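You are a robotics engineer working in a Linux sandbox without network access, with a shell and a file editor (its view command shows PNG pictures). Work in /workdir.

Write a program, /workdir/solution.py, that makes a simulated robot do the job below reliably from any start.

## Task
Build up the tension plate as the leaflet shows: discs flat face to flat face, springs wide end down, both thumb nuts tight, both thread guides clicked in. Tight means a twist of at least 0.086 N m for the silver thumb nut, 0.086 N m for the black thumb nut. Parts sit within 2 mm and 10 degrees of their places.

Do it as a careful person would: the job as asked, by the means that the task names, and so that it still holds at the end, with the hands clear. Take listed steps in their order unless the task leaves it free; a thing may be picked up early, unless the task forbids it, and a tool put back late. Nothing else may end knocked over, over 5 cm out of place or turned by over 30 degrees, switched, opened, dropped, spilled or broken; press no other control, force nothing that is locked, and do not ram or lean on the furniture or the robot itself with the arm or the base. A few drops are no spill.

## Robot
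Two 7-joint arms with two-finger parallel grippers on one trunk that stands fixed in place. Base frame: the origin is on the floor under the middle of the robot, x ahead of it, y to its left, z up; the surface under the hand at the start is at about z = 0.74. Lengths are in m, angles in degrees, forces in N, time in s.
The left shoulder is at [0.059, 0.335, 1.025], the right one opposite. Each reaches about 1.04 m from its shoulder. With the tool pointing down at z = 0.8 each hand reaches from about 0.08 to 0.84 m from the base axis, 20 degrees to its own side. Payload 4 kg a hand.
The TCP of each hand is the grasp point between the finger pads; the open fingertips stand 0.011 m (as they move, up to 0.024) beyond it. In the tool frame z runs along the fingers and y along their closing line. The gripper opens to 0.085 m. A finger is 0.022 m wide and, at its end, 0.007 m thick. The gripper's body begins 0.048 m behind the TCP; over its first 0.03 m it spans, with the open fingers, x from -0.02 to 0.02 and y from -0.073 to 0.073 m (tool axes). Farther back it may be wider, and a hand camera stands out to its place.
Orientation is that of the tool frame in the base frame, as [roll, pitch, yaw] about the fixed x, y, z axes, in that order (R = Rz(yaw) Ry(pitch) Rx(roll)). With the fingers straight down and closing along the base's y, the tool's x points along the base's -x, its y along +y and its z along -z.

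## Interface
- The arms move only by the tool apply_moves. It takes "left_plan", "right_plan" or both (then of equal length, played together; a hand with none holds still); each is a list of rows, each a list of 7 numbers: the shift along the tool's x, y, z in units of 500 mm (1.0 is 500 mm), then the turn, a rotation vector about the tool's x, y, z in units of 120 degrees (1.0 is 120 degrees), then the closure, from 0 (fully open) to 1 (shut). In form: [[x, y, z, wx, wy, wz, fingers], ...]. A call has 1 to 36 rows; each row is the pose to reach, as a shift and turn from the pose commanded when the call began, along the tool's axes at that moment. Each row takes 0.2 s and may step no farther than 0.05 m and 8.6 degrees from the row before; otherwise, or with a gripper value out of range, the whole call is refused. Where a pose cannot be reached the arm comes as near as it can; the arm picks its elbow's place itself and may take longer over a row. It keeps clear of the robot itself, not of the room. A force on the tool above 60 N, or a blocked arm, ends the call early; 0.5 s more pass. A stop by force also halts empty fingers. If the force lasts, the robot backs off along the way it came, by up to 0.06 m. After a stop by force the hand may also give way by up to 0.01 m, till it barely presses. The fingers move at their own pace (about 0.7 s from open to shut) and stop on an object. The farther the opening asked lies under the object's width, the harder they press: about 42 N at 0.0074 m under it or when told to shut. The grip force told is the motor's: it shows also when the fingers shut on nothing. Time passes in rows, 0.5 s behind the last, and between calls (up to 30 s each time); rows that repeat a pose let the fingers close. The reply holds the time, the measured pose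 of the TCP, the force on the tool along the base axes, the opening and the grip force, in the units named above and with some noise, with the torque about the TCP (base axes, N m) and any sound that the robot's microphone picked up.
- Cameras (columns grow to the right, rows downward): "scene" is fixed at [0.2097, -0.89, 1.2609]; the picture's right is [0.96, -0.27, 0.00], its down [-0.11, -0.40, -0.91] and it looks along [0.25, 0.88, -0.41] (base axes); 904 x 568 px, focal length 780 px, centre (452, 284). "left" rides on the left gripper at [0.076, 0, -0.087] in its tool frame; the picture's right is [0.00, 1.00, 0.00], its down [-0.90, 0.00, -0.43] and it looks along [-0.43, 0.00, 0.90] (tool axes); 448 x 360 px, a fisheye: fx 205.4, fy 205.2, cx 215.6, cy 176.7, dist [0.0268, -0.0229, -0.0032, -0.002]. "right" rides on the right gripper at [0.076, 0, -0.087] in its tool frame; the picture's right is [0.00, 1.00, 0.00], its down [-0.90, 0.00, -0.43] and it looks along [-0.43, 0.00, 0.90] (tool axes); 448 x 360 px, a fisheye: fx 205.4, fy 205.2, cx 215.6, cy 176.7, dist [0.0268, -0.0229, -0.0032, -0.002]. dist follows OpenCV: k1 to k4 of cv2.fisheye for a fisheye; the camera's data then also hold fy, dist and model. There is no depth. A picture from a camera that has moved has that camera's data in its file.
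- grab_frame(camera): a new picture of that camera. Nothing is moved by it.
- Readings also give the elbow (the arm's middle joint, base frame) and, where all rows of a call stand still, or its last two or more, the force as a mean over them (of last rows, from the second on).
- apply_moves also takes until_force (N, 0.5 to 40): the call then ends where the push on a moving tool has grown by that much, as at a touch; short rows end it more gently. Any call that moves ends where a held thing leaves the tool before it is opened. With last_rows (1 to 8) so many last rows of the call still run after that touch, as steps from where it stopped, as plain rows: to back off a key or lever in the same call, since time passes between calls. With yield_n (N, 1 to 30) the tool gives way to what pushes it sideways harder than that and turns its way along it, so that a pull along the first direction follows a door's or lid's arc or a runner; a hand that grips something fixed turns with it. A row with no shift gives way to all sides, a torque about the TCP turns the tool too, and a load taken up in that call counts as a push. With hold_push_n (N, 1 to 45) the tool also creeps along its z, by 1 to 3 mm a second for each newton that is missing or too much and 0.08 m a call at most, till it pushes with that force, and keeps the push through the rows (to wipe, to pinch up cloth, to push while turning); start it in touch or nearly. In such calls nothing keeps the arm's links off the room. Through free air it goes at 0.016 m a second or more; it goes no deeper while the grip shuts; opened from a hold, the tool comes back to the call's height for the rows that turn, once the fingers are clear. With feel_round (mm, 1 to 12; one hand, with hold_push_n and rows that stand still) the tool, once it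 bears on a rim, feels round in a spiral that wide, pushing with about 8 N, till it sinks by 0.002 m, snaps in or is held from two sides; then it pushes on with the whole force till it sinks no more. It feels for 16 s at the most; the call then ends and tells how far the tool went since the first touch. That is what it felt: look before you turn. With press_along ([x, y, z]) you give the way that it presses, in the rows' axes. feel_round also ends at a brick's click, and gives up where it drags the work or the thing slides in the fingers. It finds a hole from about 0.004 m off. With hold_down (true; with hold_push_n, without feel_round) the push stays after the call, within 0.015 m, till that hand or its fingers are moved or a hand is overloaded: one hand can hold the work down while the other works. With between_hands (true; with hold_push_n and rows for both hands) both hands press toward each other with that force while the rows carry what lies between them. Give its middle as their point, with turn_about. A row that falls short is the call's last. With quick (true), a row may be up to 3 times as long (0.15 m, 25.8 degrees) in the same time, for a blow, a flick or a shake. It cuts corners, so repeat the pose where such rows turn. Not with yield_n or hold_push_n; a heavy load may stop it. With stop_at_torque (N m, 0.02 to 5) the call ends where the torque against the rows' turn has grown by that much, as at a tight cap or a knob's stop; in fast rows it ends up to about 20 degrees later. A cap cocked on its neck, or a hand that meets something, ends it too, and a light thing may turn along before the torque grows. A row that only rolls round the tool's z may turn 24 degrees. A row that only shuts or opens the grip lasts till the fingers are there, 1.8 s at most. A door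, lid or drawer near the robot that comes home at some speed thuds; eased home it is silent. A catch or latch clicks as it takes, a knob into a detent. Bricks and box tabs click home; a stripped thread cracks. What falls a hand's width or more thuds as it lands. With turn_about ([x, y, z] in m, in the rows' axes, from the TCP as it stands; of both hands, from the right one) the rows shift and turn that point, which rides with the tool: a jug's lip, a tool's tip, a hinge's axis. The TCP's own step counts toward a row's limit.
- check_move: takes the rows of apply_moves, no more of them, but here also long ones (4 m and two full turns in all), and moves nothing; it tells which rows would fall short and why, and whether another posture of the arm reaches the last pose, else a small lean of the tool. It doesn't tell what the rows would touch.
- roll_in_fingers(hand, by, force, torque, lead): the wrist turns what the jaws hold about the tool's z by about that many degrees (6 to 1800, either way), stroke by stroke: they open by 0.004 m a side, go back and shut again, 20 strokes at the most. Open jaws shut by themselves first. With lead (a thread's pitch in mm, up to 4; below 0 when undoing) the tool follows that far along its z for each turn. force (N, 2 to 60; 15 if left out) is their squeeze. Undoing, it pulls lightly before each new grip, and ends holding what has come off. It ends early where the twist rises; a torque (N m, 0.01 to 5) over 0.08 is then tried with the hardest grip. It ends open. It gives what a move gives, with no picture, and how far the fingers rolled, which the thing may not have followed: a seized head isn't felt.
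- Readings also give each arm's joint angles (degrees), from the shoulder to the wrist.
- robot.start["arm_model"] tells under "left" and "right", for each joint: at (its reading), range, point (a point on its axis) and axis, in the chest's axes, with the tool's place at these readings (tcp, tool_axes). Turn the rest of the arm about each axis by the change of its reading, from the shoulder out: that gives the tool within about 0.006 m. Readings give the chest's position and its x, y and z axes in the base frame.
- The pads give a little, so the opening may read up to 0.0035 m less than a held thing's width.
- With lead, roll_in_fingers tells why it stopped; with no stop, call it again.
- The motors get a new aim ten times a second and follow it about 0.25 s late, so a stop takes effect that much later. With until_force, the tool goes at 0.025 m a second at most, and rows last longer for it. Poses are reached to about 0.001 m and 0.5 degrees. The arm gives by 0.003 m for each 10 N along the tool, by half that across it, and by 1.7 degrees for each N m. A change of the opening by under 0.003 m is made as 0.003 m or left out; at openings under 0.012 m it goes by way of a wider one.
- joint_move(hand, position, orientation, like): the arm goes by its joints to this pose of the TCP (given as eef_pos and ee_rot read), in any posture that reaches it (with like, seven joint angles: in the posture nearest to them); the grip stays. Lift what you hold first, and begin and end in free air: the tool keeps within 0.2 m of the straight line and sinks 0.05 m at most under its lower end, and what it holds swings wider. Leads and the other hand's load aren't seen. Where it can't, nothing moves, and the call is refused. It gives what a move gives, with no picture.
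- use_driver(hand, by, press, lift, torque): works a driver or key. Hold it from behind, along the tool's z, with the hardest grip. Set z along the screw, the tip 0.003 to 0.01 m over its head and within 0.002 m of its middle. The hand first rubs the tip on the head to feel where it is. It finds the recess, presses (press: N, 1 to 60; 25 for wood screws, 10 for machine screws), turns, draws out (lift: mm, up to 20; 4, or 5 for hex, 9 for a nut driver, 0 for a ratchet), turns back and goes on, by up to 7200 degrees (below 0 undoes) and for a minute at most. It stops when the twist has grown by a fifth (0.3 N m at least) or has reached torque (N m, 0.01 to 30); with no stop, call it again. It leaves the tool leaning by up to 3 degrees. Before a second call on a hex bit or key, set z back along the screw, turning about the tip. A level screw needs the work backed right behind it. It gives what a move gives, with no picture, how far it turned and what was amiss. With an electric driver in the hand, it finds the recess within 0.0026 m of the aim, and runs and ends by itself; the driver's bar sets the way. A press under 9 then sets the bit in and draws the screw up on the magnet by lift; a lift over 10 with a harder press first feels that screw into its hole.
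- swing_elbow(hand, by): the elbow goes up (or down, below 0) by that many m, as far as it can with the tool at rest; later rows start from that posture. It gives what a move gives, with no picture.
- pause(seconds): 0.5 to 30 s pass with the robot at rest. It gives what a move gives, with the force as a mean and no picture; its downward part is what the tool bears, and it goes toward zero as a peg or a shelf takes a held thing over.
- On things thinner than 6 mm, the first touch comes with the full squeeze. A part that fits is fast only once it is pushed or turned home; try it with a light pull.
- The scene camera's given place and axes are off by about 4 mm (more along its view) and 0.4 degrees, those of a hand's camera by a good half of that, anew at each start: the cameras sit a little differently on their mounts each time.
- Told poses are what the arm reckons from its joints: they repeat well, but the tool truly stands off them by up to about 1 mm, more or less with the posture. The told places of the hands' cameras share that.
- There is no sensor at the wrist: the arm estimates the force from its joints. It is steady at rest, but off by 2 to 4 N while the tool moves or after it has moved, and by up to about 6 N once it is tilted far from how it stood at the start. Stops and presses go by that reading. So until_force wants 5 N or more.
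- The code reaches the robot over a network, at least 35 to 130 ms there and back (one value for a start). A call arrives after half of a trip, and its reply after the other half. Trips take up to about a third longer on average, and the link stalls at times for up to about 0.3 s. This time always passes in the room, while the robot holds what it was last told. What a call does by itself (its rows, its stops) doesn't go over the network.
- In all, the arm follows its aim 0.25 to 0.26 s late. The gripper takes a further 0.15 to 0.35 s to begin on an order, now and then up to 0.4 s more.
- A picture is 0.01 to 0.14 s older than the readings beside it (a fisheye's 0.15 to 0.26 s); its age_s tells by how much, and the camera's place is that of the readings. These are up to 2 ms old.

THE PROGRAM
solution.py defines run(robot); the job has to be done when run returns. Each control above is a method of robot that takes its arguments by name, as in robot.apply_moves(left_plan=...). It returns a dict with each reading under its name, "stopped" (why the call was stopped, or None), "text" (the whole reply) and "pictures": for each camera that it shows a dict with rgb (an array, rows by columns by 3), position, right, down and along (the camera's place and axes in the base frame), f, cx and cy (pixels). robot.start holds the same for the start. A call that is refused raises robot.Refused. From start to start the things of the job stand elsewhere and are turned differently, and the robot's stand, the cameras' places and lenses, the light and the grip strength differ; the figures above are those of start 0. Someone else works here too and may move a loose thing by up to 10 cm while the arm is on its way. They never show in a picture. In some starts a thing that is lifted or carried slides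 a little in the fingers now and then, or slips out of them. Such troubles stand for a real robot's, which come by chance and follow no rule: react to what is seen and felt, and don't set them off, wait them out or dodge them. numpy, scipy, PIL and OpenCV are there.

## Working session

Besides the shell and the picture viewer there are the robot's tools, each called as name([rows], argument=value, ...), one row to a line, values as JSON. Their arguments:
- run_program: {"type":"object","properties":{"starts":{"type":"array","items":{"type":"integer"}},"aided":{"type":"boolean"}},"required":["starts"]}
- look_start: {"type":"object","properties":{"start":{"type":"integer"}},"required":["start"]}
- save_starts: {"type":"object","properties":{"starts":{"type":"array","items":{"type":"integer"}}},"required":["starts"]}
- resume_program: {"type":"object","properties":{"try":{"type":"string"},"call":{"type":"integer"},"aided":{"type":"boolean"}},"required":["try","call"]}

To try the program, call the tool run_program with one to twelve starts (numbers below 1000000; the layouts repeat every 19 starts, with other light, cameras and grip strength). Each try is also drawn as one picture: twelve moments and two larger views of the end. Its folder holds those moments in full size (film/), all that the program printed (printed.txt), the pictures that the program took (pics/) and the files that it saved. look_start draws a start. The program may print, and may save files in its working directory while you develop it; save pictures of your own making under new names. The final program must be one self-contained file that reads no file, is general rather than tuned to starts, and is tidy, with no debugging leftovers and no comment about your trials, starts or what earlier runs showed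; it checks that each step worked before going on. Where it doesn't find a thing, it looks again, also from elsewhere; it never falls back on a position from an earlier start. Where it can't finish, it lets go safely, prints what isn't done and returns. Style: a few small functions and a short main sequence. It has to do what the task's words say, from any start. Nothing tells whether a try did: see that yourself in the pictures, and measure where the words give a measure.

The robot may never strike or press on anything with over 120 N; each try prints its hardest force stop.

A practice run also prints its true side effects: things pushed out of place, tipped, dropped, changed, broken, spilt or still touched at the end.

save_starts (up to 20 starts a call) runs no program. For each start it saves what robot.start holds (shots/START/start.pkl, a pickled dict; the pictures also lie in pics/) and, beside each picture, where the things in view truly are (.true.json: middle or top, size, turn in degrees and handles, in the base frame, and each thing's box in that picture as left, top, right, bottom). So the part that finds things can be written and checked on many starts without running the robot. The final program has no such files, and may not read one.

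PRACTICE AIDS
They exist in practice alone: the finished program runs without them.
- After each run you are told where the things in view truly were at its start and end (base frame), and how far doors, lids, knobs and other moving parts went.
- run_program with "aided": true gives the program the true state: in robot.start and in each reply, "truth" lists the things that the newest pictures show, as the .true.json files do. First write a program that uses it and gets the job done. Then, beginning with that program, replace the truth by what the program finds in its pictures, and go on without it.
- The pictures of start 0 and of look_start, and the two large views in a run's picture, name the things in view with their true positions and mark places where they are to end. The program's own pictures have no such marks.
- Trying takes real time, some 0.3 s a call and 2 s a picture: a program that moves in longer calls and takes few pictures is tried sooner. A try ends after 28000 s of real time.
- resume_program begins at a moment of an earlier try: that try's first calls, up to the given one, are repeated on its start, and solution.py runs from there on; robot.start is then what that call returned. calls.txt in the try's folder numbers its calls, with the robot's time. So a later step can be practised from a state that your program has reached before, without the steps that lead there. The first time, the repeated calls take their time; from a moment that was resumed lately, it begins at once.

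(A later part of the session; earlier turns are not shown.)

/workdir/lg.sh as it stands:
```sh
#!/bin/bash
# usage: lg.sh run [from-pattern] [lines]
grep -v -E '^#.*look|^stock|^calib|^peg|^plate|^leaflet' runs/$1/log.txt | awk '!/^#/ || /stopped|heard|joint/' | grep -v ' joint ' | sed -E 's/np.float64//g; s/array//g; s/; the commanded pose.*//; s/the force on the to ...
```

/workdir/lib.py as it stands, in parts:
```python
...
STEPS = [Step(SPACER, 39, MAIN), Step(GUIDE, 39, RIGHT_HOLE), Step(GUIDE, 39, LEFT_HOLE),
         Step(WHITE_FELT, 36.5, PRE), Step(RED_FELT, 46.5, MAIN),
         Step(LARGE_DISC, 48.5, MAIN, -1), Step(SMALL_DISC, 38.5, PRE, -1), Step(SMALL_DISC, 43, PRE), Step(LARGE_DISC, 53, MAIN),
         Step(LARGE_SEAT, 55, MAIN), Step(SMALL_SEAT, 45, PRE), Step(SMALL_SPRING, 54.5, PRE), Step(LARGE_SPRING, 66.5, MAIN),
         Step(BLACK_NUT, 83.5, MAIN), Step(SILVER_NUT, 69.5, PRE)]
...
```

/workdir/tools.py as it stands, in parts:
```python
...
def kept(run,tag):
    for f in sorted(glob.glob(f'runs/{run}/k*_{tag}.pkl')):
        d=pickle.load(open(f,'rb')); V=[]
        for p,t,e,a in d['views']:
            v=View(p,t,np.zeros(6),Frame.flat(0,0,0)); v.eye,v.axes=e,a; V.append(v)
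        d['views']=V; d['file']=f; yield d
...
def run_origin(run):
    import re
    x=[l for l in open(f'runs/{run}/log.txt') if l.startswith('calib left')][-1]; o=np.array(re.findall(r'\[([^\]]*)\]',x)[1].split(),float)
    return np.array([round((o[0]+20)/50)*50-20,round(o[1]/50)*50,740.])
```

```bash
cd /workdir && ./lg.sh 017_start25 | tail -30; echo; tail -45 runs/017_start25/log.txt | cut -c1-330 | sed -E 's/np.float64//g'
```

```text
post -1.42 0.74 +0.5
===== thread guide at the right hole
inspect thread guide [-179.28 -15.67 6.5 ] 0.52 -> [-179.49 -15.24 6.5 ] [ 0.9 -0.43 0. ] 0.51
grip right ([-166.31, -21.5 , 27.51]), yaw=(-205.41), tilt=25, lean=0.0), width=(13.0), opening=(26.99), way=([ 0.38, -0.18, 0.91]))
width 12.9 13.0
over -90 -64.99
sunk 5.64 of 7
#172 t=313.5 apply r n=17 {'until_force': 20} [0.5823, -0.0806, 0.8159] [179.7, 0.0, 90.0] F [-2.6, -1.5, 18.1] w 0.0 11.1 heard: snap
proud -0.32 True
TROUBLE the right hand did not get there (out of reach)
post 0.05 0.42 +0.5
#185 t=340.9 apply r n=17 {'until_force': 20} [0.5815, -0.0808, 0.816] [-179.9, -0.1, 90.4] F [0.3, 1.8, 1.7] w 0.0 11.2 stopped in row 15 (right hand): FORCE
proud -0.22 False
proud -0.52 False
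TROUBLE the right hand did not get there (out of reach)
post 0.05 0.39 +0.5
#200 t=373.8 apply r n=17 {'until_force': 20} [0.5808, -0.0804, 0.8162] [179.8, -0.1, 90.3] F [-0.2, 0.9, 0.3] w 0.0 16.8 stopped in row 15 (right hand): FORCE
proud -0.02 False
proud -0.42 False
TROUBLE the right hand did not get there (out of reach)
post 0.05 0.41 +0.5
proud -0.52 False
TROUBLE the right hand did not get there (out of reach)
post 0.05 0.40 +0.5
#228 t=435.7 apply r n=17 {'until_force': 20} [0.5811, -0.0803, 0.8159] [-179.9, -0.1, 90.2] F [-0.9, 1.2, 0.6] w 0.0 11.5 stopped in row 15 (right hand): FORCE
proud -0.32 False
proud -0.42 False
TROUBLE the right hand did not get there (out of reach)
post 0.05 0.40 +0.0
END cpu 26.85 MB 349.756

#206 t=390.5 apply r n=4  [0.5563, -0.0767, 0.8395] [-179.8, 30.0, 170.0] F [-1.6, 0.1, -0.6] w 0.0851 0.1 j [60, 40, 32, 106, 7, 17, 125] 
#207 look right
#208 t=392.8 apply r n=8  [0.5645, -0.0691, 0.8605] [179.9, 29.7, 145.2] F [-0.2, 1.9, 0.0] w 0.0851 0.1 j [67, 47, 43, 91, -2, 40, 109] 
#209 look right
#210 t=395.1 apply r n=8  [0.5683, -0.0589, 0.8252] [180.0, 30.0, 120.1] F [0.5, 0.9, 0.4] w 0.0851 0.1 j [65, 60, 47, 74, -10, 60, 90] 
#211 look right
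post 0.05 0.41 +0.5
#212 t=397.2 apply r n=6  [0.5688, -0.0593, 0.88] [180.0, 30.0, 120.1] F [-1.2, -0.2, -1.5] w 0.0851 0.1 j [65, 55, 47, 72, -8, 66, 90] 
#213 t=402.6 apply r n=19  [0.5809, -0.0814, 0.861] [-179.9, 0.0, 90.3] F [-0.1, 1.3, 0.2] w 0.0 15.3 j [45, 50, 39, 74, -31, 67, 86] 
#214 t=404.2 apply r n=5  [0.5807, -0.0808, 0.8278] [-179.9, 0.0, 90.3] F [0.1, -0.1, -0.9] w 0.0 14.7 j [45, 52, 39, 76, -34, 64, 88] 
#215 t=408.2 apply r n=17 {'until_force': 20} [0.5813, -0.0804, 0.8157] [179.9, -0.2, 90.3] F [-5.7, -1.4, 16.2] w 0.0 11.2 j [45, 53, 38, 76, -34, 62, 88] 
proud -0.5237994759431785 False
#216 t=409.8 apply r n=5  [0.5801, -0.0809, 0.8169] [180.0, 0.0, 90.3] F [0.1, -0.7, -0.9] w 0.0 15.3 j [45, 53, 38, 76, -34, 62, 88] 
TROUBLE the right hand did not get there (out of reach)
#217 t=411.6 apply r n=6  [0.5806, -0.0805, 0.8801] [-180.0, 0.2, 89.8] F [1.1, -0.1, -0.3] w 0.0 15.5 j [46, 49, 41, 72, -31, 70, 85] 
#218 t=417.0 apply r n=24  [0.5567, -0.077, 0.8596] [180.0, 29.7, 170.3] F [-0.7, -1.2, -0.4] w 0.0851 0.0 j [63, 39, 37, 106, -3, 20, 136] 
#219 t=418.4 apply r n=4  [0.5563, -0.077, 0.8405] [180.0, 29.7, 170.3] F [-1.4, 1.8, -0.2] w 0.0851 0.2 j [62, 41, 36, 107, -3, 17, 135] 
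#220 look right
#221 t=420.7 apply r n=8  [0.5642, -0.0691, 0.8602] [-180.0, 30.3, 145.3] F [0.2, 1.3, -0.1] w 0.0851 0.1 j [71, 50, 49, 92, -10, 41, 115] 
#222 look right
#223 t=423.0 apply r n=8  [0.5683, -0.0592, 0.825] [-179.8, 30.2, 120.1] F [-0.6, 0.0, -0.2] w 0.0851 0.1 j [68, 62, 54, 74, -17, 62, 94] 
#224 look right
post 0.05 0.40 +0.5
#225 t=425.1 apply r n=6  [0.5679, -0.0591, 0.8802] [-180.0, 30.1, 120.1] F [-0.4, 1.1, -0.1] w 0.0851 0.0 j [68, 58, 54, 72, -14, 67, 95] 
#226 t=430.5 apply r n=19  [0.5813, -0.0804, 0.861] [-180.0, -0.1, 90.2] F [-1.1, 0.4, 0.2] w 0.0 15.8 j [48, 52, 46, 74, -37, 70, 90] 
#227 t=432.1 apply r n=5  [0.5809, -0.0805, 0.8282] [-179.9, -0.1, 90.2] F [1.2, 0.7, -1.1] w 0.0 15.9 j [48, 54, 46, 76, -39, 66, 92] 
#228 t=435.7 apply r n=17 {'until_force': 20} [0.5811, -0.0803, 0.8159] [-179.9, -0.1, 90.2] F [-0.9, 1.2, 0.6] w 0.0 11.5 j [48, 55, 45, 76, -40, 65, 92] stopped in row 15 (right hand): the force on the tool changed by as much as was asked; the commanded pose now lies on the row's line, as far along as the tool got
proud -0.3237994759431331 False
#229 t=437.2 apply r n=5  [0.5816, -0.0813, 0.8274] [-179.9, -0.1, 90.2] F [-0.5, 0.5, -1.8] w 0.0 16.2 j [48, 54, 45, 76, -39, 66, 91] 
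#230 t=441.2 apply r n=17 {'until_force': 30} [0.5819, -0.0801, 0.8158] [179.9, -0.3, 90.2] F [-4.0, -0.3, 19.0] w 0.0 11.0 j [47, 55, 44, 76, -39, 64, 91] 
proud -0.4237994759431558 False
#231 t=443.0 apply r n=6  [0.5801, -0.0812, 0.8545] [179.7, 0.3, 90.1] F [0.9, 1.7, -1.9] w 0.0 16.0 j [48, 52, 46, 75, -37, 68, 90] 
TROUBLE the right hand did not get there (out of reach)
#232 t=444.6 apply r n=5  [0.5802, -0.081, 0.88] [179.7, 0.3, 90.1] F [0.6, 1.0, -1.8] w 0.0 15.8 j [48, 50, 46, 73, -35, 71, 89] 
#233 t=450.8 apply r n=24  [0.5558, -0.077, 0.8605] [-179.9, 29.9, 170.2] F [-1.3, -0.6, -2.6] w 0.0851 0.0 j [66, 40, 42, 106, -12, 20, 144] 
#234 t=452.2 apply r n=4  [0.5561, -0.0763, 0.8405] [-180.0, 29.9, 170.2] F [-1.8, 0.9, -1.7] w 0.0851 0.1 j [65, 42, 40, 107, -12, 18, 143] 
#235 look right
#236 t=454.5 apply r n=8  [0.5642, -0.069, 0.86] [180.0, 29.6, 145.6] F [-1.7, 1.6, 0.1] w 0.0851 0.1 j [73, 52, 54, 92, -18, 42, 122] 
#237 look right
#238 t=456.8 apply r n=8  [0.5679, -0.059, 0.8245] [-179.8, 30.3, 120.4] F [-1.2, 0.8, -0.5] w 0.0851 0.0 j [70, 65, 59, 74, -24, 63, 99] 
#239 look right
post 0.05 0.40 +0.0
#240 t=462.5 apply r n=24  [0.3202, -0.4004, 1.0002] [179.9, 0.1, 160.2] F [1.3, 0.3, -1.5] w 0.0851 0.0 j [46, -6, 57, 119, 6, 65, 169] 
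#241 t=465.7 joint r n=0  [0.3198, -0.4, 1.0006] [179.9, 0.2, 160.2] F [0.8, -1.0, 0.3] w 0.0851 0.1 j [3, -3, 18, 118, 1, 64, 174] 
END cpu 26.851850833 MB 349.756
```

```bash
cd /workdir && ./lg.sh 017_start21 | awk '/===== black/,0' | head -90
```

```text
===== black thumb nut at the main post
inspect black thumb nut [-190. -161.69 8.5 ] 0.99 -> [-189.95 -161.59 8.5 ] [0. 0. 1.] 0.81
grip right ([-189.95, -161.59, 26.9 ]), yaw=-90, tilt=0, lean=0.0), width=(27.2), opening=(41.09), way=([ 0., -0., 1.]))
width 26.5 27.2
over -90 -0.0
sunk 1.14 of 4
nut 1.90 [ -1.48 -32.99 105.86]
nut 2.80 [ -1.18 -33.39 104.96]
#651 t=1364.4 roll_ r n=0 {'by': 1800, 'lead': 1.0, 'torque': 0.2, 'force': 25} [0.4801, -0.0334, 0.8444] [-179.6, 1.1, -7.3] F [1.0, 1.5, 0.6] w 0.0388 0.1 fingers rolled: 372.0 | strokes: 5 | stopped: the twist at the wrist rose
nut 3.29 [ -0.88 -33.49 104.46]
post -0.88 0.72 +0.5
===== silver thumb nut at the pre-tension post
inspect silver thumb nut [-49.2 443.17 8.5 ] 0.78 -> [-49.62 443.54 8.5 ] [0. 0. 1.] 0.73
grip left ([-49.62, 443.54, 27.25]), yaw=90, tilt=0, lean=0.0), width=(21.0), opening=(34.93), way=([0., 0., 1.]))
width 19.59 21.0
over 90 -0.0
#681 t=1423.8 apply l n=7 {'until_force': 8} [0.4807, 0.0335, 0.833] [179.7, 0.0, -90.0] F [-1.8, 0.8, -0.2] w 0.0196 25.9 stopped in row 4 (left hand): FORCE
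sunk 1.86 of 4
#682 t=1445.4 roll_ l n=0 {'by': 1800, 'lead': 0.8, 'torque': 0.2, 'force': 25} [0.4831, 0.031, 0.8316] [179.6, 0.0, -60.1] F [-0.6, -0.5, 1.1] w 0.0 20.6 fingers rolled: 150.0 | strokes: 2 | stopped: the grip shut on nothing
nut 1.39 [ 2.31 30.74 91.98]
TROUBLE the silver thumb nut at the pre-tension post did not come tight
post 0.03 0.01 +0.5
inspect silver thumb nut [67.69 62.5 8.5 ] 0.53 -> [67.69 61.17 11.66] [-0.49 0.65 0.59] 0.67
restage
TROUBLE there is no room to take the silver thumb nut
post 0.03 0.04 +0.5
inspect silver thumb nut [67.83 62.5 8.5 ] 0.41 -> [67.61 61.29 11.68] [-0.46 0.66 0.59] 0.67
restage
TROUBLE there is no room to take the silver thumb nut
post 0.03 0.01 +1.0
inspect silver thumb nut [68.17 62.67 8.5 ] 0.36 -> [67.59 61.44 11.63] [-0.47 0.64 0.6 ] 0.67
restage
TROUBLE there is no room to take the silver thumb nut
post 0.03 0.01 +1.0
inspect silver thumb nut [67.47 62.5 8.5 ] 0.52 -> [67.59 61.17 11.63] [-0.47 0.64 0.6 ] 0.65
restage
TROUBLE there is no room to take the silver thumb nut
post 0.03 0.00 +1.0
END cpu 364.37 MB 349.48
```

```bash
cd /workdir && grep -h 'out of reach,' runs/017_*/log.txt | sed -E 's/np.float64//g' | cut -c1-600 | head -5; echo; grep -n -E '^#(17[0-4]) ' runs/017_start25/log.txt | cut -c1-400; echo; grep -B3 -A6 'TROUBLE the right hand did not' runs/017_start21/log.txt | cut -c1-420
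```

```text
#164 t=290.1 apply r n=15  [0.4586, -0.104, 0.8796] [180.0, -3.8, 89.1] F [1.3, 0.8, 0.9] w 0.0127 25.9 j [-6, 91, -121, 99, -94, -117, 175] right hand out of reach, approached as far as the arm can: row 1 (row 1: joint 6, 7 at its end (1 is at the shoulder); short by 0.002 m and 3.0 degrees)
#170 t=303.9 apply r n=24  [0.3626, -0.0936, 0.9135] [179.7, -0.1, 109.9] F [0.7, 2.3, -0.7] w 0.0209 0.1 j [0, 84, -122, 109, -107, -117, 175] right hand out of reach, approached as far as the arm can: row 13 (row 13: joint 6, 7 at its end (1 is at the shoulder); short by 0.023 m and 4.0 degrees)
#171 t=305.2 apply r n=15  [0.3608, -0.0961, 0.9145] [179.7, 0.1, 109.9] F [0.1, 2.2, -0.4] w 0.0209 0.0 j [0, 84, -122, 109, -107, -117, 175] right hand out of reach, approached as far as the arm can: row 4 (row 4: joint 6, 7 at its end (1 is at the shoulder); short by 0.033 m and 5.0 degrees)
#172 t=306.6 apply r n=14  [0.3596, -0.0979, 0.9143] [-179.8, -0.2, 109.9] F [0.6, 2.0, 0.4] w 0.0209 0.1 j [0, 84, -122, 109, -108, -117, 175] right hand out of reach, approached as far as the arm can: row 4 (row 4: joint 6, 7 at its end (1 is at the shoulder); short by 0.037 m and 6.0 degrees)
#631 t=1162.9 apply r n=6  [0.2747, -0.25, 0.7905] [-179.7, 0.0, 90.2] F [-0.7, 1.9, 0.1] w 0.0853 0.0 j [6, 26, -18, 145, 35, 14, 33] right hand out of reach, approached as far as the arm can: row 2 (row 2: joint 4 at its end (1 is at the shoulder); short by 0.009 m and 0.0 degrees)

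204:#170 t=307.9 apply r n=13  [0.5809, -0.0808, 0.8611] [-180.0, 0.1, 90.0] F [-0.5, -0.6, -1.6] w 0.0 16.7 j [36, 46, 21, 73, -16, 63, 76] 
205:#171 t=309.5 apply r n=5  [0.5807, -0.081, 0.828] [-180.0, 0.1, 90.0] F [0.2, 1.1, -0.6] w 0.0 17.0 j [36, 49, 20, 75, -17, 59, 76] 
206:#172 t=313.5 apply r n=17 {'until_force': 20} [0.5823, -0.0806, 0.8159] [179.7, 0.0, 90.0] F [-2.6, -1.5, 18.1] w 0.0 11.1 j [35, 50, 19, 76, -17, 57, 76] heard: snap
208:#173 t=315.3 apply r n=6  [0.5797, -0.0804, 0.8543] [-179.6, 0.2, 90.5] F [0.5, 1.3, -2.0] w 0.0 17.4 j [36, 47, 20, 73, -17, 63, 77] 
210:#174 t=316.9 apply r n=5  [0.5803, -0.0806, 0.8802] [-179.7, 0.1, 90.5] F [0.8, 0.9, -0.7] w 0.0 16.7 j [36, 45, 21, 72, -16, 66, 76] 

#162 t=283.5 apply r n=24  [0.3769, -0.0566, 0.8805] [179.9, 0.1, -66.5] F [-0.1, 0.4, 0.2] w 0.0127 26.0 j [5, 38, -54, 105, -143, -57, 38] 
#163 t=289.3 apply r n=24  [0.4584, -0.1027, 0.8796] [179.8, 0.1, 89.6] F [0.7, 0.0, 1.0] w 0.0127 26.0 j [-4, 89, -118, 97, -95, -118, 176] 
#164 t=290.1 apply r n=15  [0.4586, -0.104, 0.8796] [180.0, -3.8, 89.1] F [1.3, 0.8, 0.9] w 0.0127 25.9 j [-6, 91, -121, 99, -94, -117, 175] right hand out of reach, approached as far as the arm can: row 1 (row 1: joint 6, 7 at its end (1 is at the shoulder); short by 0.002 m and 3.0 degrees)
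TROUBLE the right hand did not get there (out of reach)
#165 check_move {} every row is in reach
#166 t=294.9 apply r n=21  [0.3816, 0.0155, 0.7785] [179.7, 24.7, 89.9] F [0.1, 1.2, -0.2] w 0.0127 26.0 j [26, 78, -75, 77, -109, -103, 170] 
#167 t=296.9 apply r n=7 {'until_force': 9} [0.381, 0.0147, 0.7679] [179.7, 24.7, 89.9] F [1.8, 0.5, 1.6] w 0.0127 25.8 j [26, 79, -74, 77, -108, -102, 170] 
#168 t=298.1 apply r n=3  [0.3809, 0.0144, 0.7677] [179.8, 25.2, 90.0] F [1.3, 0.2, 0.4] w 0.0209 0.1 j [26, 79, -74, 77, -108, -102, 170] 
#169 t=300.6 apply r n=10  [0.3811, 0.0275, 0.8145] [-179.7, 25.0, 90.6] F [0.6, 1.3, 0.0] w 0.0209 0.2 j [28, 75, -76, 73, -112, -106, 173] 
#170 t=303.9 apply r n=24  [0.3626, -0.0936, 0.9135] [179.7, -0.1, 109.9] F [0.7, 2.3, -0.7] w 0.0209 0.1 j [0, 84, -122, 109, -107, -117, 175] right hand out of reach, approached as far as the arm can: row 13 (row 13: joint 6, 7 at its end (1 is at the shoulder); short by 0.023 m and 4.0 degrees)
```

```bash
cd /workdir && grep -A22 '^inspect silver thumb nut \[-49' runs/017_start21/log.txt | cut -c1-360 | sed -E 's/np.float64//g'; ls runs/017_start21 | tr '\n' ' '; ls runs/017_start21/film
```

```text
inspect silver thumb nut [-49.2  443.17   8.5 ] 0.78 ->  [-49.62 443.54   8.5 ] [0. 0. 1.] 0.73
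#672 check_move {} every row is in reach
grip left Grip(pose=Pose(place=array([-49.62, 443.54,  27.25]), yaw=90, tilt=0, lean=0.0), width=(21.0), opening=(34.93032606308759), way=array([0., 0., 1.]))
#673 t=1408.5 apply l n=6  [0.4301, 0.4438, 0.7913] [180.0, 0.1, -90.0] F [-1.1, -0.9, 0.8] w 0.0349 0.0 j [-5, 34, 18, 118, -19, 31, 126] 
#674 t=1411.3 apply l n=11 {'until_force': 9} [0.43, 0.4437, 0.7668] [180.0, 0.1, -90.0] F [-0.6, -0.7, 1.6] w 0.0349 0.0 j [-6, 37, 15, 118, -20, 27, 127] 
#675 t=1413.1 apply l n=3  [0.43, 0.4437, 0.7667] [180.0, 0.1, -90.0] F [-0.7, -0.7, 1.5] w 0.0196 25.5 j [-6, 37, 15, 118, -20, 27, 127] 
width 19.599999999999998 21.0
#676 t=1415.2 apply l n=8  [0.4299, 0.4436, 0.7912] [180.0, 0.1, -90.0] F [0.3, -1.1, 0.0] w 0.0196 25.3 j [-4, 34, 18, 118, -20, 31, 127] 
#677 check_move {} every row is in reach
over 90 -0.0
#678 t=1420.4 apply l n=23  [0.4823, 0.033, 0.8648] [179.9, 0.0, -89.4] F [-0.4, 0.3, -0.3] w 0.0196 25.6 j [46, 39, 19, 88, -14, 56, 66] 
#679 t=1422.4 apply l n=7  [0.4822, 0.0337, 0.8389] [179.9, 0.0, -89.5] F [-0.8, -0.1, 1.4] w 0.0196 26.3 j [46, 41, 18, 89, -15, 52, 67] 
#680 look left
#681 t=1423.8 apply l n=7 {'until_force': 8} [0.4807, 0.0335, 0.833] [179.7, 0.0, -90.0] F [-1.8, 0.8, -0.2] w 0.0196 25.9 j [46, 41, 18, 90, -15, 52, 67] stopped in row 4 (left hand): the force on the tool changed by as much as was asked; the commanded pose now lies on the row's line, as far along as the tool got
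sunk 1.8656518169727008 of 4
#682 t=1445.4 roll_ l n=0 {'by': 1800, 'lead': 0.8, 'torque': 0.2, 'force': 25} [0.4831, 0.031, 0.8316] [179.6, 0.0, -60.1] F [-0.6, -0.5, 1.1] w 0.0 20.6 j [36, 41, 2, 89, -2, 50, 27] fingers rolled: 150.0 | strokes: 2 | stopped: the grip shut on nothing
nut 1.3999999999999773 [ 2.31 30.74 91.98]
#683 t=1446.5 apply l n=3  [0.4834, 0.031, 0.8317] [179.6, -0.1, -60.1] F [-0.5, -0.6, 1.2] w 0.0 20.9 j [36, 41, 2, 88, -2, 50, 27] 
#684 t=1448.9 apply l n=9  [0.4836, 0.0313, 0.8813] [179.6, -0.1, -60.1] F [-0.5, 0.4, 0.4] w 0.0 21.3 j [36, 37, 2, 86, -2, 58, 26] 
TROUBLE the silver thumb nut at the pre-tension post did not come tight
#685 t=1450.1 apply l n=3  [0.4835, 0.0313, 0.8813] [179.6, -0.1, -60.1] F [-0.7, 0.4, 0.4] w 0.0 20.4 j [36, 37, 2, 86, -2, 58, 26] 
#686 t=1456.4 apply l n=24  [0.4606, 0.0298, 0.88] [180.0, 18.1, -169.8] F [-0.6, -0.9, 1.2] w 0.0848 0.0 j [35, 31, -16, 102, 36, 43, 96] 
#687 t=1458.4 apply l n=7  [0.4609, 0.0297, 0.8598] [-179.9, 29.9, -169.6] F [-0.9, -1.2, 1.7] w 0.0848 0.1 j [52, 32, -1, 111, 54, 34, 72] 
calls.txt film film.png k001_bench.pkl k002_close.pkl k003_held.pkl k004_post.pkl k005_close.pkl k006_post.pkl k007_again.pkl k008_close.pkl k009_held.pkl k010_post.pkl k011_close.pkl k012_held.pkl k013_post.pkl k014_close.pkl k015_held.pkl k016_post.pkl k017_close.pkl k018_held.pkl k019_post.pkl k020_close.pkl k021_held.pkl k022_post.pkl k023_close.pkl k024_held.pkl k025_post.pkl k026_close.pkl k027_held.pkl k028_post.pkl k029_close.pkl k030_held.pkl k031_post.pkl k032_close.pkl k033_held.pkl k034_post.pkl k035_close.pkl k036_held.pkl k037_post.pkl k038_close.pkl k039_held.pkl k040_post.pkl k041_close.pkl k042_held.pkl k043_post.pkl k044_close.pkl k045_held.pkl k046_post.pkl k047_close.pkl k048_held.pkl k049_post.pkl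 k050_again.pkl k051_close.pkl k052_post.pkl k053_again.pkl k054_close.pkl k055_post.pkl k056_again.pkl k057_close.pkl k058_post.pkl k059_again.pkl k060_close.pkl k061_post.pkl k062_again.pkl log.txt pics printed.txt solution.py 00_0s.png
01_51s.png
02_102s.png
03_184s.png
04_289s.png
05_454s.png
06_695s.png
07_860s.png
08_1062s.png
09_1364s.png
10_1707s.png
11_2044s.png
```

```bash
cd /workdir && cat t17.py; cat tools.py; python3 t17.py 017_start21 2>&1 | tail -20
```

```text
from tools import *
import collections
def onpost(step,V,B,zs,tw,sense=None):
    k=step.kind
    centres=np.array([step.place*[1,1,0]+grid([-.6,0,.6],[-.6,0,.6],[z]) for z in zs]); axes=np.tile(UP*(sense or step.sense),(len(zs),1))
    return best_pose(k,match(k,V,B,centres,axes,tw),centres,axes)
R=collections.defaultdict(list)
for run in sorted(glob.glob('runs/016_*')):
    run=run[5:]; B=run_bench(run)
    for d in kept(run,'post'):
        s=STEPS[d['info']]; V=d['views']
        if d['info'] in (3,5,6,7,8,12,2):
            p=onpost(s,V,B,s.height+np.arange(-1,1.1,.5),0.04)
            R[d['info'],'there'].append(f'{p.score:.2f}({p.edge:.2f} {p.tone[0]:+.2f} {p.tone[1]:+.2f} {p.tone[2]:+.2f})')
        nxt=[t for t in STEPS[d['info']+1:] if t.post is s.post]
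        if nxt and STEPS.index(nxt[0]) in (6,7,8): t=nxt[0]; p=onpost(t,V,B,t.height+np.arange(-1,1.1,.5),0.04); R[STEPS.index(t),'absent'].append(f'{p.score:.2f}({p.edge:.2f})')
for k in sorted(R): print(k,STEPS[k[0]].kind.name,' '.join(R[k]))
print()
for run in sorted(glob.glob('runs/016_*')):
    run=run[5:]; o=run_origin(run); out=[]
    for d in kept(run,'held'):
        i,c,a,to,ta=d['info']; s=STEPS[i]; p=to+ta@c
        T=[np.array(t['centre'])*1000-o for t in d['truth'] if t['name']==s.kind.name]
        if not T: out.append(f'{i}:-'); continue
        t=min(T,key=lambda t:np.linalg.norm(t-p)); e=(t-p)@ta
        out.append(f'{i}:{e[0]:+.1f},{e[1]:+.1f},{e[2]:+.1f}')
    print(run,' '.join(out))
from lib import *
import lib,pickle,glob,sys,time
def load(n):
    f=sorted(glob.glob(f'runs/00[567]_start{n}/data.pkl'))[-1]; d=pickle.load(open(f,'rb'))
    for h in SIDES:
        o,yaw=d[h]['plate']; F=d[h]['plate']=Frame(o*1000,about('z',yaw)); m=d[h]['mount']=np.r_[d[h]['mount'][:3]*1000,np.degrees(d[h]['mount'][3:])]
        for k in('cal','survey'): d[h][k]=[View(p,t,m,F) for p,t,_ in d[h][k]]
    o=d['left']['plate'].origin; T=d['T']=Frame(np.array([round((o[0]+20)/50)*50-20,round(o[1]/50)*50,740.]),np.eye(3))
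    seen=[]
    for t in d['truth']:
        t['c']=T.inner(np.array(t['centre'])*1000)
        if not any(u['name']==t['name'] and np.linalg.norm(u['c']-t['c'])<5 for u in seen): seen.append(t)
    d['truth']=seen; d['views']=d['right']['survey']+d['left']['survey']; d['cal']=d['right']['cal']+d['left']['cal']
    return d
def ortho(v,c,w,h,z,res):
    P=grid(np.arange(c[0]+h,c[0]-h,-res),np.arange(c[1]+w,c[1]-w,-res),[z]).reshape(len(np.arange(c[0]+h,c[0]-h,-res)),-1,3)
    return v.sample(v.rgb,P),P
def mosaic(V,c=(-40,0),w=560,h=200,z=5,res=1.25):
    best=None
    for v in V:
        im,P=ortho(v,c,w,h,z,res); d=P-v.eye; s=-d[...,2]/(d**2).sum(-1)*v.shows(P)
        if best is None: best=s;out=im
        else: k=s>best; out[k]=im[k]; best=np.maximum(best,s)
    return out
def save(f,im): cv2.imwrite(f,np.clip(im,0,255).astype(np.uint8)[:,:,::-1])
def tile(ims,n):
    H=max(i.shape[0] for i in ims);W=max(i.shape[1] for i in ims)
    ims=[np.pad(i,((0,H-i.shape[0]),(0,W-i.shape[1]),(0,0))) for i in ims]; ims+= [ims[0]*0]*(-len(ims)%n)
    return np.vstack([np.hstack(ims[i:i+n]) for i in range(0,len(ims),n)])
def label(im,t):
    im=np.ascontiguousarray(np.clip(im,0,255).astype(np.uint8)); cv2.putText(im,str(t),(4,16),0,.5,(255,0,0),1); return im
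def crop(v,P,r=30,k=5):
    u=v.project(np.array(P,float)); M=np.array([[1/k,0,u[0]-r],[0,1/k,u[1]-r]])
    return cv2.warpAffine(v.rgb,M,(int(2*r*k),int(2*r*k)),flags=cv2.INTER_CUBIC|cv2.WARP_INVERSE_MAP),lambda Q:((v.project(np.asarray(Q))-u+r)*k)
def zoom(v,box=(165,170,265,270),k=3):
    x0,y0,x1,y1=box; return cv2.resize(v.rgb[y0:y1,x0:x1],None,fx=k,fy=k,interpolation=cv2.INTER_CUBIC)
KINDS=[k for k in vars(lib).values() if isinstance(k,Kind)]
KIND={k.name:k for k in KINDS}
def scene(n):
    d=load(n); f=f'cache/bench{n}.pkl'; lib.LOG=lambda *a:None
    try: b=pickle.load(open(f,'rb'))
    except Exception:
        b=[find_board(d[h]['survey'],s) for h,s in SIDES.items()],find_leaflet([d[h]['cal'][k] for h in SIDES for k in (1,2,3,5)]); pickle.dump(b,open(f,'wb'))
    d['bench']=Bench(*b); d['parts']=[t for t in d['truth'] if t['name'] in KIND]; return d
def nearest(V,p,bench,k=4):
    p=np.array(p,float); return sorted((v for v in V if v.shows(p) and not bench.hides(p,v.eye)),key=lambda v:np.linalg.norm(v.eye-p))[:k]
def draw(v,part,r=24,k=3,txt=''):
    im,P=crop(v,part.centre,r,k); im=label(im,txt); t=unit(v.eye-part.centre); i=int(round(np.degrees(np.arccos(np.clip(t@part.axis,-1,1)))/5))
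    p,_,w,_=(a[i] for a in part.kind.looks)
    for u in P(part.centre+p[w>0]@basis(part.axis,t)): cv2.circle(im,(int(round(u[0])),int(round(u[1]))),0,(255,0,255),-1)
    return im
def kept(run,tag):
    for f in sorted(glob.glob(f'runs/{run}/k*_{tag}.pkl')):
        d=pickle.load(open(f,'rb')); V=[]
        for p,t,e,a in d['views']:
            v=View(p,t,np.zeros(6),Frame.flat(0,0,0)); v.eye,v.axes=e,a; V.append(v)
        d['views']=V; d['file']=f; yield d
def run_bench(run):
    b,l=pickle.load(open(glob.glob(f'runs/{run}/k*_bench.pkl')[0],'rb'))['info']
    return Bench([Frame(*x) for x in b],Frame(l[0],l[1]@(about('y',-20) if run<'016' else LEAFLET_LEAN.T)))
def run_origin(run):
    import re
    x=[l for l in open(f'runs/{run}/log.txt') if l.startswith('calib left')][-1]; o=np.array(re.findall(r'\[([^\]]*)\]',x)[1].split(),float)
    return np.array([round((o[0]+20)/50)*50-20,round(o[1]/50)*50,740.])
Traceback (most recent call last):
  File "/workdir/t17.py", line 13, in <module>
    p=onpost(s,V,B,s.height+np.arange(-1,1.1,.5),0.04)
  File "/workdir/t17.py", line 6, in onpost
    return best_pose(k,match(k,V,B,centres,axes,tw),centres,axes)
                       ~~~~~^^^^^^^^^^^^^^^^^^^^^^^
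TypeError: match() takes 5 positional arguments but 6 were given
```

```bash
cd /workdir && for d in runs/016_* runs/017_* runs/015_* runs/014_*; do [ -f $d/log.txt ] && echo "$d $(./lg.sh ${d#runs/} | awk '/===== black/,0' | grep -E '^(sunk|nut|felt|width)' | sed -E 's/of 4//; s/\[.*//' | tr '\n' ' ')"; done
```

```text
runs/016_start10 width 27.2 27.2 width 26.9 27.2 sunk 1.88  nut 3.29  nut 5.59  nut 7.0  width 20.8 21.0 sunk 2.73  nut 2.19  nut 4.89  nut 6.69  
runs/016_start11 width 25.9 27.2 sunk 1.37  nut 1.29  nut 2.90  nut 3.50  width 20.9 21.0 sunk 1.82  nut 1.20  nut 1.50  nut 2.20  
runs/016_start15 
runs/016_start17 
runs/016_start18 
runs/016_start3 width 27.3 27.2 sunk 1.04  nut 2.49  nut 3.70  nut 4.0  width 19.5 21.0 sunk 2.62  nut 2.5  nut 5.10  nut 7.5  
runs/016_start5 width 25.6 27.2 width 25.6 27.2 sunk 1.80  nut 2.0  nut 3.09  nut 3.29  width 20.40 21.0 sunk 1.43  nut 1.60  nut 2.89  nut 3.89  
runs/016_start9 width 25.5 27.2 sunk 1.22  nut 2.50  nut 3.80  nut 4.40  width 20.9 21.0 sunk 1.47  nut 2.70  nut 5.0  nut 5.0  
runs/017_start19 width 26.4 27.2 sunk 1.93  nut 2.5  nut 2.90  nut 2.90  width 20.7 21.0 sunk 2.64  nut 2.80  nut 4.60  nut 6.10  
runs/017_start21 width 26.5 27.2 sunk 1.14  nut 1.90  nut 2.80  nut 3.29  width 19.59 21.0 sunk 1.86  nut 1.39  
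runs/017_start23 width 27.40 27.2 sunk 1.97  nut 1.40  nut 2.30  nut 2.60  width 19.8 21.0 sunk 3.00  nut 3.0  nut 4.89  nut 5.79  
runs/017_start25 
runs/017_start27 width 27.59 27.2 sunk 0.80  nut 1.60  nut 2.90  nut 3.70  width 19.59 21.0 sunk 3.82  nut 0.79  nut 3.10  nut 4.39  
runs/017_start34 
runs/017_start36 width 25.7 27.2 sunk 1.24  nut 2.50  nut 4.80  nut 4.89  width 17.5 21.0 width 17.2 21.0 width 17.2 21.0 width 16.8 21.0 width 17.2 21.0 width 19.5 21.0 width 20.7 21.0 sunk 2.49  nut 0.40  nut 1.40  nut 2.10  
runs/017_start37 width 25.6 27.2 width 25.6 27.2 sunk 1.09  nut 2.39  nut 3.49  nut 3.19  width 19.59 21.0 sunk 2.64  nut 2.0  nut 5.10  nut 6.19  
runs/015_start1 
```

```bash
cd /workdir && cat > t17.py <<'E'
from tools import *
E=[];H=[]
for run in sorted(glob.glob(f'runs/{sys.argv[1]}_*')):
    run=run[5:]; o=run_origin(run); out=[]
    for d in kept(run,'held'):
        i,c,a,to,ta=d['info']; s=STEPS[i]; p=to+ta@c
        T=[np.array(t['centre'])*1000-o for t in d['truth'] if t['name']==s.kind.name]
        h=p[:2]-[0,s.post.y]; H.append(h)
        if not T: out.append(f'{i}:-'); continue
        t=min(T,key=lambda t:np.linalg.norm(t-p)); e=t[:2]-[0,s.post.y]; E.append(np.r_[e,e-h])
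        out.append(f'{i}:[{h[0]:+.1f},{h[1]:+.1f}|{e[0]:+.1f},{e[1]:+.1f},{t[2]-p[2]:+.1f}]')
    print(run,' '.join(out))
E=np.array(E);E=E[np.abs(E).max(1)<5];print(np.array(H).std(0),E.mean(0),E.std(0))
E
python3 t17.py 017
```

```text
017_start19 0:[+0.2,+0.1|+0.0,+0.0,-0.1] 1:[-0.2,-0.2|-1.0,+1.0,-1.6] 2:[+0.7,+0.0|+1.0,+1.0,-2.0] 3:[+0.3,+0.6|+1.0,+1.0,+0.4] 4:[+0.4,-0.2|+0.0,-1.0,+0.1] 5:[-0.0,+0.1|+0.0,+0.0,-1.0] 6:[-0.2,+0.0|+0.0,+0.0,-0.3] 7:[+0.1,-0.1|+0.0,+0.0,+0.7] 8:[-0.3,+0.5|+0.0,+0.0,-0.5] 9:[-0.1,+0.6|+0.0,+0.0,-0.5] 10:[-0.2,+0.2|+0.0,+0.0,-0.7] 11:[-0.2,-0.0|+0.0,+0.0,-0.4] 12:[-0.4,+0.1|-1.0,+0.0,+0.7] 13:[-0.0,+0.5|+0.0,+2.0,-0.3] 14:[+0.2,-0.1|+1.0,+1.0,+0.2]
017_start21 0:[+0.2,+0.1|+1.0,+0.0,-0.1] 1:[-0.7,-0.2|+1.0,+0.0,-2.0] 2:[-0.1,-0.3|+0.0,+1.0,-0.7] 3:[+0.6,+0.2|+1.0,-1.0,+0.3] 4:[-0.1,-0.4|+1.0,+0.0,+0.0] 5:[-0.3,+0.2|+1.0,+0.0,-0.5] 6:[+0.4,+0.5|+1.0,+0.0,-0.8] 7:[+0.1,-0.3|+1.0,+0.0,+0.3] 8:[+0.4,+0.1|+1.0,+0.0,+0.5] 9:[+1.3,+0.2|+2.0,+0.0,+0.1] 10:[+0.1,+0.3|+1.0,+0.0,-0.5] 11:[-0.0,+0.1|+1.0,+0.0,+0.6] 12:[+0.3,+0.4|+2.0,+0.0,+1.0] 13:[+0.0,-0.3|+1.0,+0.0,-0.2] 14:[+1.4,+0.4|+2.0,+0.0,+0.5]
017_start23 0:[+0.2,-0.3|+1.0,-1.0,-0.4] 1:[-0.2,+0.3|+1.0,-1.0,+0.1] 2:[+0.2,-0.3|+1.0,+2.0,+0.7] 3:[-0.2,-0.3|+0.0,-1.0,+0.1] 4:[+0.7,+0.1|+1.0,+0.0,+0.7] 5:[-1.1,+0.1|-1.0,+0.0,+0.3] 6:[-0.6,-0.2|+0.0,-1.0,+0.1] 7:[-0.3,-0.2|+0.0,+0.0,-0.0] 8:[-0.1,+0.2|+0.0,+0.0,-0.3] 9:[+0.5,-0.1|+1.0,+0.0,-0.2] 10:[+0.1,-0.1|+0.0,+0.0,-0.2] 11:[+0.7,+0.1|+0.0,+0.0,+2.0] 12:[-0.6,-0.3|+0.0,+0.0,+0.1] 13:[+0.2,-0.0|+1.0,+0.0,+1.0] 14:[-0.2,-0.1|+0.0,+0.0,+0.6]
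017_start25 0:[-0.5,+0.1|+0.0,+1.0,-0.8] 1:[-0.3,+0.2|+1.0,+2.0,-1.2]
017_start27 0:[+0.4,+0.3|+0.0,+1.0,-0.3] 1:[-0.2,+0.4|+0.0,+1.0,+0.5] 2:[+0.2,+0.0|+0.0,+1.0,-1.1] 3:[-0.5,+0.4|+0.0,+1.0,+1.2] 4:[+0.0,+0.2|+0.0,+0.0,-0.4] 5:[+0.6,-0.3|+0.0,-1.0,-0.5] 6:[-0.3,+0.2|+0.0,+0.0,-0.5] 7:[-0.2,-0.6|+0.0,+0.0,-0.4] 8:[-0.5,+0.2|-1.0,+0.0,+0.4] 9:[+0.5,-0.1|+0.0,+0.0,+0.4] 10:[+0.1,-0.6|+0.0,+0.0,-0.1] 11:[+0.2,+0.6|+0.0,+1.0,+0.1] 12:[-0.1,+0.1|-1.0,-1.0,+0.1] 13:[+0.3,-0.1|+0.0,+0.0,-0.6] 14:[-0.0,+0.2|+0.0,+2.0,+1.3]
017_start34 0:[+0.0,+0.5|+0.0,+0.0,+0.5] 1:[+0.4,-0.2|+2.0,+1.0,-0.4] 2:[-0.0,-0.4|-2.0,+1.0,-1.3] 3:[+0.6,+0.2|+0.0,+0.0,+1.2] 4:[-0.1,+0.1|+0.0,+0.0,+0.6] 5:[-0.3,-0.1|+0.0,+0.0,-0.5] 6:[-0.5,-0.2|-1.0,+0.0,+1.9] 7:[+0.1,-0.1|-1.0,-1.0,+0.5] 8:[+0.5,-0.4|+1.0,+0.0,+0.7] 9:[+0.4,-0.0|+1.0,+0.0,+0.1] 10:[-0.1,-0.4|-1.0,+0.0,-0.4] 11:[-0.1,+0.2|-1.0,+0.0,-0.1]
017_start36 0:[-0.0,-0.1|+0.0,+0.0,+0.6] 1:[+0.1,-0.2|+0.0,-1.0,-0.3] 2:[-0.0,-0.2|+0.0,-1.0,-0.8] 3:[-0.2,+0.2|+0.0,+0.0,+0.1] 4:[+0.1,-0.6|+0.0,-1.0,-0.1] 5:[+0.3,-0.6|+1.0,-1.0,-0.7] 6:[-0.2,-0.1|+0.0,-1.0,-0.7] 7:[+0.1,+0.1|+0.0,+0.0,+0.1] 8:[+0.3,-0.3|+1.0,-1.0,+0.2] 9:[+0.0,+0.0|+0.0,-1.0,+0.5] 10:[+0.1,-0.1|+0.0,-1.0,+0.7] 11:[+0.5,-0.1|+0.0,-1.0,+0.4] 12:[-0.0,-0.1|+0.0,-1.0,+0.3] 13:[+0.9,-0.1|+1.0,+0.0,+0.1] 14:[-0.6,-0.1|+0.0,-1.0,-0.1]
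017_start37 0:[-0.0,-0.2|+0.0,+0.0,-0.7] 1:[-0.0,+0.6|+0.0,+0.0,+0.2] 2:[-0.2,+0.0|+0.0,+0.0,-1.0] 3:[+0.5,+0.3|+0.0,+0.0,+0.0] 4:[+0.3,-0.1|+0.0,+0.0,+0.2] 5:[+0.4,+0.2|+0.0,+0.0,-0.3] 6:[-0.4,-0.1|-1.0,+0.0,-0.4] 7:[-0.1,+0.1|-1.0,+0.0,+0.9] 8:[+0.3,-0.3|+0.0,+0.0,+0.3] 9:[+0.4,+0.2|+0.0,+0.0,-0.0] 10:[+0.4,-0.4|+0.0,+0.0,+0.1] 11:[-0.1,-0.1|-1.0,+0.0,+0.3] 12:[-0.7,-0.3|-1.0,-1.0,-0.2] 13:[+0.1,+0.2|+0.0,+0.0,-0.5] 14:[+0.0,+0.4|+0.0,+0.0,+0.8]
[0.39 0.28] [ 0.18  0.    0.12 -0.01] [0.73 0.69 0.62 0.67]
```

```bash
cd /workdir && ./lg.sh 017_start34 | awk '/===== large beehive/,0' | head -40; grep '^stock.*spring' runs/017_start34/log.txt | cut -c1-250; echo; ./lg.sh 017_start36 | awk '/===== silver/,0' | head -70
```

```text
===== large beehive spring at the main post
inspect large beehive spring [44.59 79.2 15.64] 0.28 -> [42.8 77.89 15.01] [-0.11 0.98 -0.16] 0.19
inspect large beehive spring [ 98.5 266.11 8.99] 0.22 -> [ 99.95 270.73 11.75] [ 0.47 -0.79 0.4 ] 0.21
inspect large beehive spring [ 38.5 -71.01 16.97] 0.17 -> [ 35.28 -62.42 17. ] [0. 0. 1.] 0.31
inspect large beehive spring [-40.72 -73.21 16.97] 0.15 -> [-37.4 -75.2 20.62] [0.83 0.03 0.55] 0.19
restage
TROUBLE there is no room to take the large beehive spring
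post -0.29 -0.30 +0.0
inspect large beehive spring [38.28 78.09 16.98] 0.26 -> [36.37 76.9 16.21] [-0.4 0.91 -0.1 ] 0.19
inspect large beehive spring [ 38.02 -74.96 16.98] 0.16 -> [ 35.61 -62.63 17. ] [0. 0. 1.] 0.33
inspect large beehive spring [-33.58 83.4 16.2 ] 0.15 -> [-32.08 79.92 16.17] [ 0.25 -0.96 -0.08] 0.08
inspect large beehive spring [208.7 321.11 8.98] 0.15 -> [220.92 312.71 11.71] [0.92 0. 0.4 ] 0.34
restage
TROUBLE there is no room to take the large beehive spring
post -0.29 -0.28 +0.0
inspect large beehive spring [ 38.6 -71.13 16.97] 0.21 -> [ 35.54 -62.5 17. ] [0. 0. 1.] 0.34
inspect large beehive spring [-23.79 -34.1 43.19] 0.18 -> [-24.08 -37.94 43.98] [-0.79 -0.21 -0.57] 0.13
inspect large beehive spring [206.89 277.61 8.98] 0.12 -> silver thumb nut [189.73 270.95 8.5 ] [0. 0. 1.] -0.06
inspect large beehive spring [-35.3 81.2 17.19] 0.10 -> [-35.14 82.4 15.87] [ 0.03 -0.97 0.23] 0.10
restage
TROUBLE there is no room to take the large beehive spring
post -0.29 -0.28 +0.0
inspect large beehive spring [38.81 80.08 16.98] 0.24 -> [36.67 76.98 16.13] [-0.41 0.9 -0.12] 0.19
inspect large beehive spring [45.29 37.6 16.98] 0.18 -> [32.9 47.79 16.37] [-0.62 -0.72 -0.31] 0.17
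inspect large beehive spring [40.78 59.7 17. ] 0.14 -> [32.83 73.34 15.99] [-0.61 0.76 -0.23] 0.19
inspect large beehive spring [ 38.67 -72.25 16.97] 0.14 -> [ 35.46 -62.29 17. ] [0. 0. 1.] 0.33
restage
TROUBLE there is no room to take the large beehive spring
post -0.29 -0.29 -0.5
inspect large beehive spring [38.17 77.35 16.98] 0.23 -> [32.34 74.9 16.66] [-0.57 0.82 -0.06] 0.22
inspect large beehive spring [ 37.97 -75. 16.98] 0.15 -> [ 35.58 -62.63 17. ] [0. 0. 1.] 0.33
inspect large beehive spring [206.92 318.89 9. ] 0.13 -> [220.51 309.99 11.78] [ 0.92 -0.03 0.4 ] 0.32
restage
TROUBLE there is no room to take the large beehive spring
post -0.29 -0.29 +0.0
END cpu 764.03 MB 349.52
stock large spring seat [ -58.58 -316.78   22.5 ] 1 0.66 | [-83.84 153.72  22.5 ] 1 0.37 |
stock small spring seat [-86.21 153.72  22.6 ] 1 0.53 | [ -58.27 -316.78   22.6 ] 1 0.33 |
stock large beehive spring [-173.61   54.89    9.  ] 1 0.39 | [44.59 79.2  15.64] 0 0.28 | [41.   60.72 17.  ] -1 0.22 | [ 98.5  266.11   8.99] 0 0.22 |
stock small beehive spring [-175.81   56.53    7.  ] 1 0.65 | [ 36.78 -63.3   15.  ] 1 0.20 | [39.77 61.71 15.  ] -1 0.19 | [ 93.76 270.04   7.  ] -1 0.15 |
stock large beehive spring [38.28 78.09 16.98] 0 0.26 | [ 38.02 -74.96  16.98] 0 0.16 | [41.78 57.29 16.2 ] 0 0.16 | [-33.58  83.4   16.2 ] 0 0.15 |
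stock large beehive spring [41.52 74.9  16.98] 0 0.26 | [43.   57.81 17.  ] -1 0.25 | [ 38.6  -71.13  16.97] 0 0.21 | [-23.79 -34.1   43.19] 0 0.18 |
stock large beehive spring [38.81 80.08 16.98] 0 0.24 | [45.29 37.6  16.98] 0 0.18 | [40.78 59.7  17.  ] -1 0.14 | [ 38.67 -72.25  16.97] 0 0.14 |
stock large beehive spring [38.17 77.35 16.98] 0 0.23 | [43.2  54.1  16.95] 0 0.15 | [ 37.97 -75.    16.98] 0 0.15 | [206.92 318.89   9.  ] -1 0.13 |
stock large beehive spring [-38.61 -73.62  16.2 ] 0 0.27 | [42.   75.39 16.97] 0 0.26 | [42.8 57.8 17. ] -1 0.23 | [-23.68 -34.47  43.19] 0 0.18 |

===== silver thumb nut at the pre-tension post
inspect silver thumb nut [-64. 70.81 10.4 ] 0.31 -> [-60.71 77.71 11.45] [ 0.05 -0.96 0.27] 0.31
inspect silver thumb nut [-24.49 146.37 8.5 ] 0.30 -> [ -9.58 162.49 11.42] [-0.1 0.77 0.63] 0.04
inspect silver thumb nut [ 89.58 244.6 10.41] 0.24 -> [100.95 230.37 11.89] [-0.54 0.82 -0.2 ] 0.14
inspect silver thumb nut [ 17.86 -280.69 10.27] 0.20 -> [ 44.91 -279.45 11.52] [-0.97 0.01 0.24] 0.09
restage
grip left ([-64.45, 71.83, 32.85]), yaw=np.int64(100), tilt=10, lean=-12), width=(21.0), opening=(35.30), way=([-0.18, -0.2 , 0.96]))
width 17.5 21.0
inspect silver thumb nut [-100.93 -0.22 10.22] 1.00 -> [-105.38 0.51 11.44] [-0.97 0.05 0.23] 0.28
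inspect silver thumb nut [-24.49 146.37 8.5 ] 0.30 -> [ -9.93 161.58 11.39] [-0.07 0.77 0.63] 0.05
inspect silver thumb nut [ 89.58 244.6 10.41] 0.24 -> [ 99.92 229.1 11.91] [-0.57 0.8 -0.2 ] 0.15
inspect silver thumb nut [ 17.86 -280.69 10.27] 0.20 -> [ 21.89 -275.38 8.5 ] [0. 0. 1.] 0.04
inspect silver thumb nut [-100.28 7.4 8.5 ] 0.33 -> [-100.33 3.62 11.6 ] [0.03 0.87 0.49] 0.32
inspect silver thumb nut [ 102.79 -210.4 10.41] 0.26 -> [ 97.9 -190.96 11.43] [0.95 0. 0.31] 0.17
inspect silver thumb nut [ 166.18 -208.47 10.41] 0.24 -> [ 168.39 -202.98 11.31] [-0.03 -0.99 -0.1 ] 0.25
inspect silver thumb nut [-36.31 82.91 18.41] 0.20 -> [-36.21 96.9 10.73] [-0.11 0.99 0.05] 0.11
restage
grip left ([-100.28, 4.92, 29.59]), yaw=np.int64(270), tilt=0, lean=0), width=(21.0), opening=(35.32), way=([0., 0., 1.]))
width 17.2 21.0
inspect silver thumb nut [-100.5 0.08 14.56] 1.00 -> [-98.69 3.78 10.63] [-0.03 -1. 0.06] 0.31
inspect silver thumb nut [ 102.79 -210.4 10.41] 0.26 -> [ 100.61 -184.83 11.37] [0.96 0. 0.29] 0.19
inspect silver thumb nut [ 166.18 -208.47 10.41] 0.24 -> [ 165.02 -202.86 11.01] [ 0.02 -1. -0.07] 0.17
inspect silver thumb nut [-36.31 82.91 18.41] 0.20 -> [-33.94 103.16 11.67] [ 0.9 -0.1 0.42] 0.13
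restage
grip left ([-98.73, -3.62, 26.92]), yaw=np.int64(90), tilt=20, lean=0), width=(21.0), opening=(35.35), way=([-0. , -0.34, 0.94]))
width 17.2 21.0
inspect silver thumb nut [-100.31 0.29 12.56] 1.00 -> [-99.68 2.01 11.13] [-0.05 -1. -0.08] 0.37
restage
grip left ([-99.76, -11.92, 25.83]), yaw=np.int64(90), tilt=40, lean=0), width=(21.0), opening=(35.67), way=([-0. , -0.64, 0.77]))
width 16.8 21.0
TROUBLE the fingers did not close on the silver thumb nut
post -0.01 -0.03 -1.0
inspect silver thumb nut [-100.1 8.47 10.41] 0.34 -> [-98.6 6.17 11.2 ] [-0.11 -0.98 0.19] 0.33
inspect silver thumb nut [-34.5 -79.01 18.4 ] 0.23 -> [-34.82 -98.08 10.84] [-0.17 -0.98 0.12] 0.10
inspect silver thumb nut [ 28.39 107.69 10.41] 0.22 -> [ 30.93 107.06 11.81] [-0.12 -0.87 0.48] 0.18
inspect silver thumb nut [-34.72 87.11 15.09] 0.20 -> [-35.73 97.54 10.41] [-0.03 1. 0. ] 0.13
restage
grip left ([-99.79, -1.1 , 27.7 ]), yaw=np.int64(80), tilt=20, lean=0), width=(21.0), opening=(35.83), way=([-0.06, -0.34, 0.94]))
width 17.2 21.0
inspect silver thumb nut [-99.8 -0.29 12.27] 1.00 -> [-99.2 -0.39 11.27] [ 0.99 -0.02 -0.12] 0.28
inspect silver thumb nut [-34.5 -79.01 18.4 ] 0.23 -> [-31.57 -98.53 10.81] [-0.12 -0.99 0.12] 0.10
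inspect silver thumb nut [ 28.39 107.69 10.41] 0.22 -> [ 29.89 106.43 11.79] [-0.09 -0.85 0.52] 0.20
inspect silver thumb nut [-34.72 87.11 15.09] 0.20 -> [-35.56 97.41 11.64] [-0.14 0.95 0.29] 0.13
restage
grip right ([-88.03, -0.42, 27.84]), yaw=np.int64(-180), tilt=30, lean=0), width=(21.0), opening=(35.19), way=([0., 0., 1.]))
width 19.5 21.0
inspect silver thumb nut [-89.77 49.93 10.34] 1.00 -> [-87.96 52.3 8.5 ] [0. 0. 1.] 0.57
grip left ([-87.96, 52.3 , 27.25]), yaw=90, tilt=0, lean=0.0), width=(21.0), opening=(34.93), way=([0., 0., 1.]))
width 20.7 21.0
over 90 -0.0
sunk 2.49 of 4
nut 0.40 [-0.07 33.82 92.35]
nut 1.40 [ 0.43 33.82 91.35]
#1091 t=2381.6 roll_ l n=0 {'by': 1800, 'lead': 0.8, 'torque': 0.2, 'force': 25} [0.5291, 0.0333, 0.8301] [179.5, -1.1, -69.1] F [-0.1, 0.4, -0.1] w 0.0296 0.1 fingers rolled: 608.0 | strokes: 6 | stopped: the twist at the wrist r
nut 2.10 [-0.37 34.72 90.65]
post -0.01 0.42 +0.5
END cpu 122.55 MB 349.56
```

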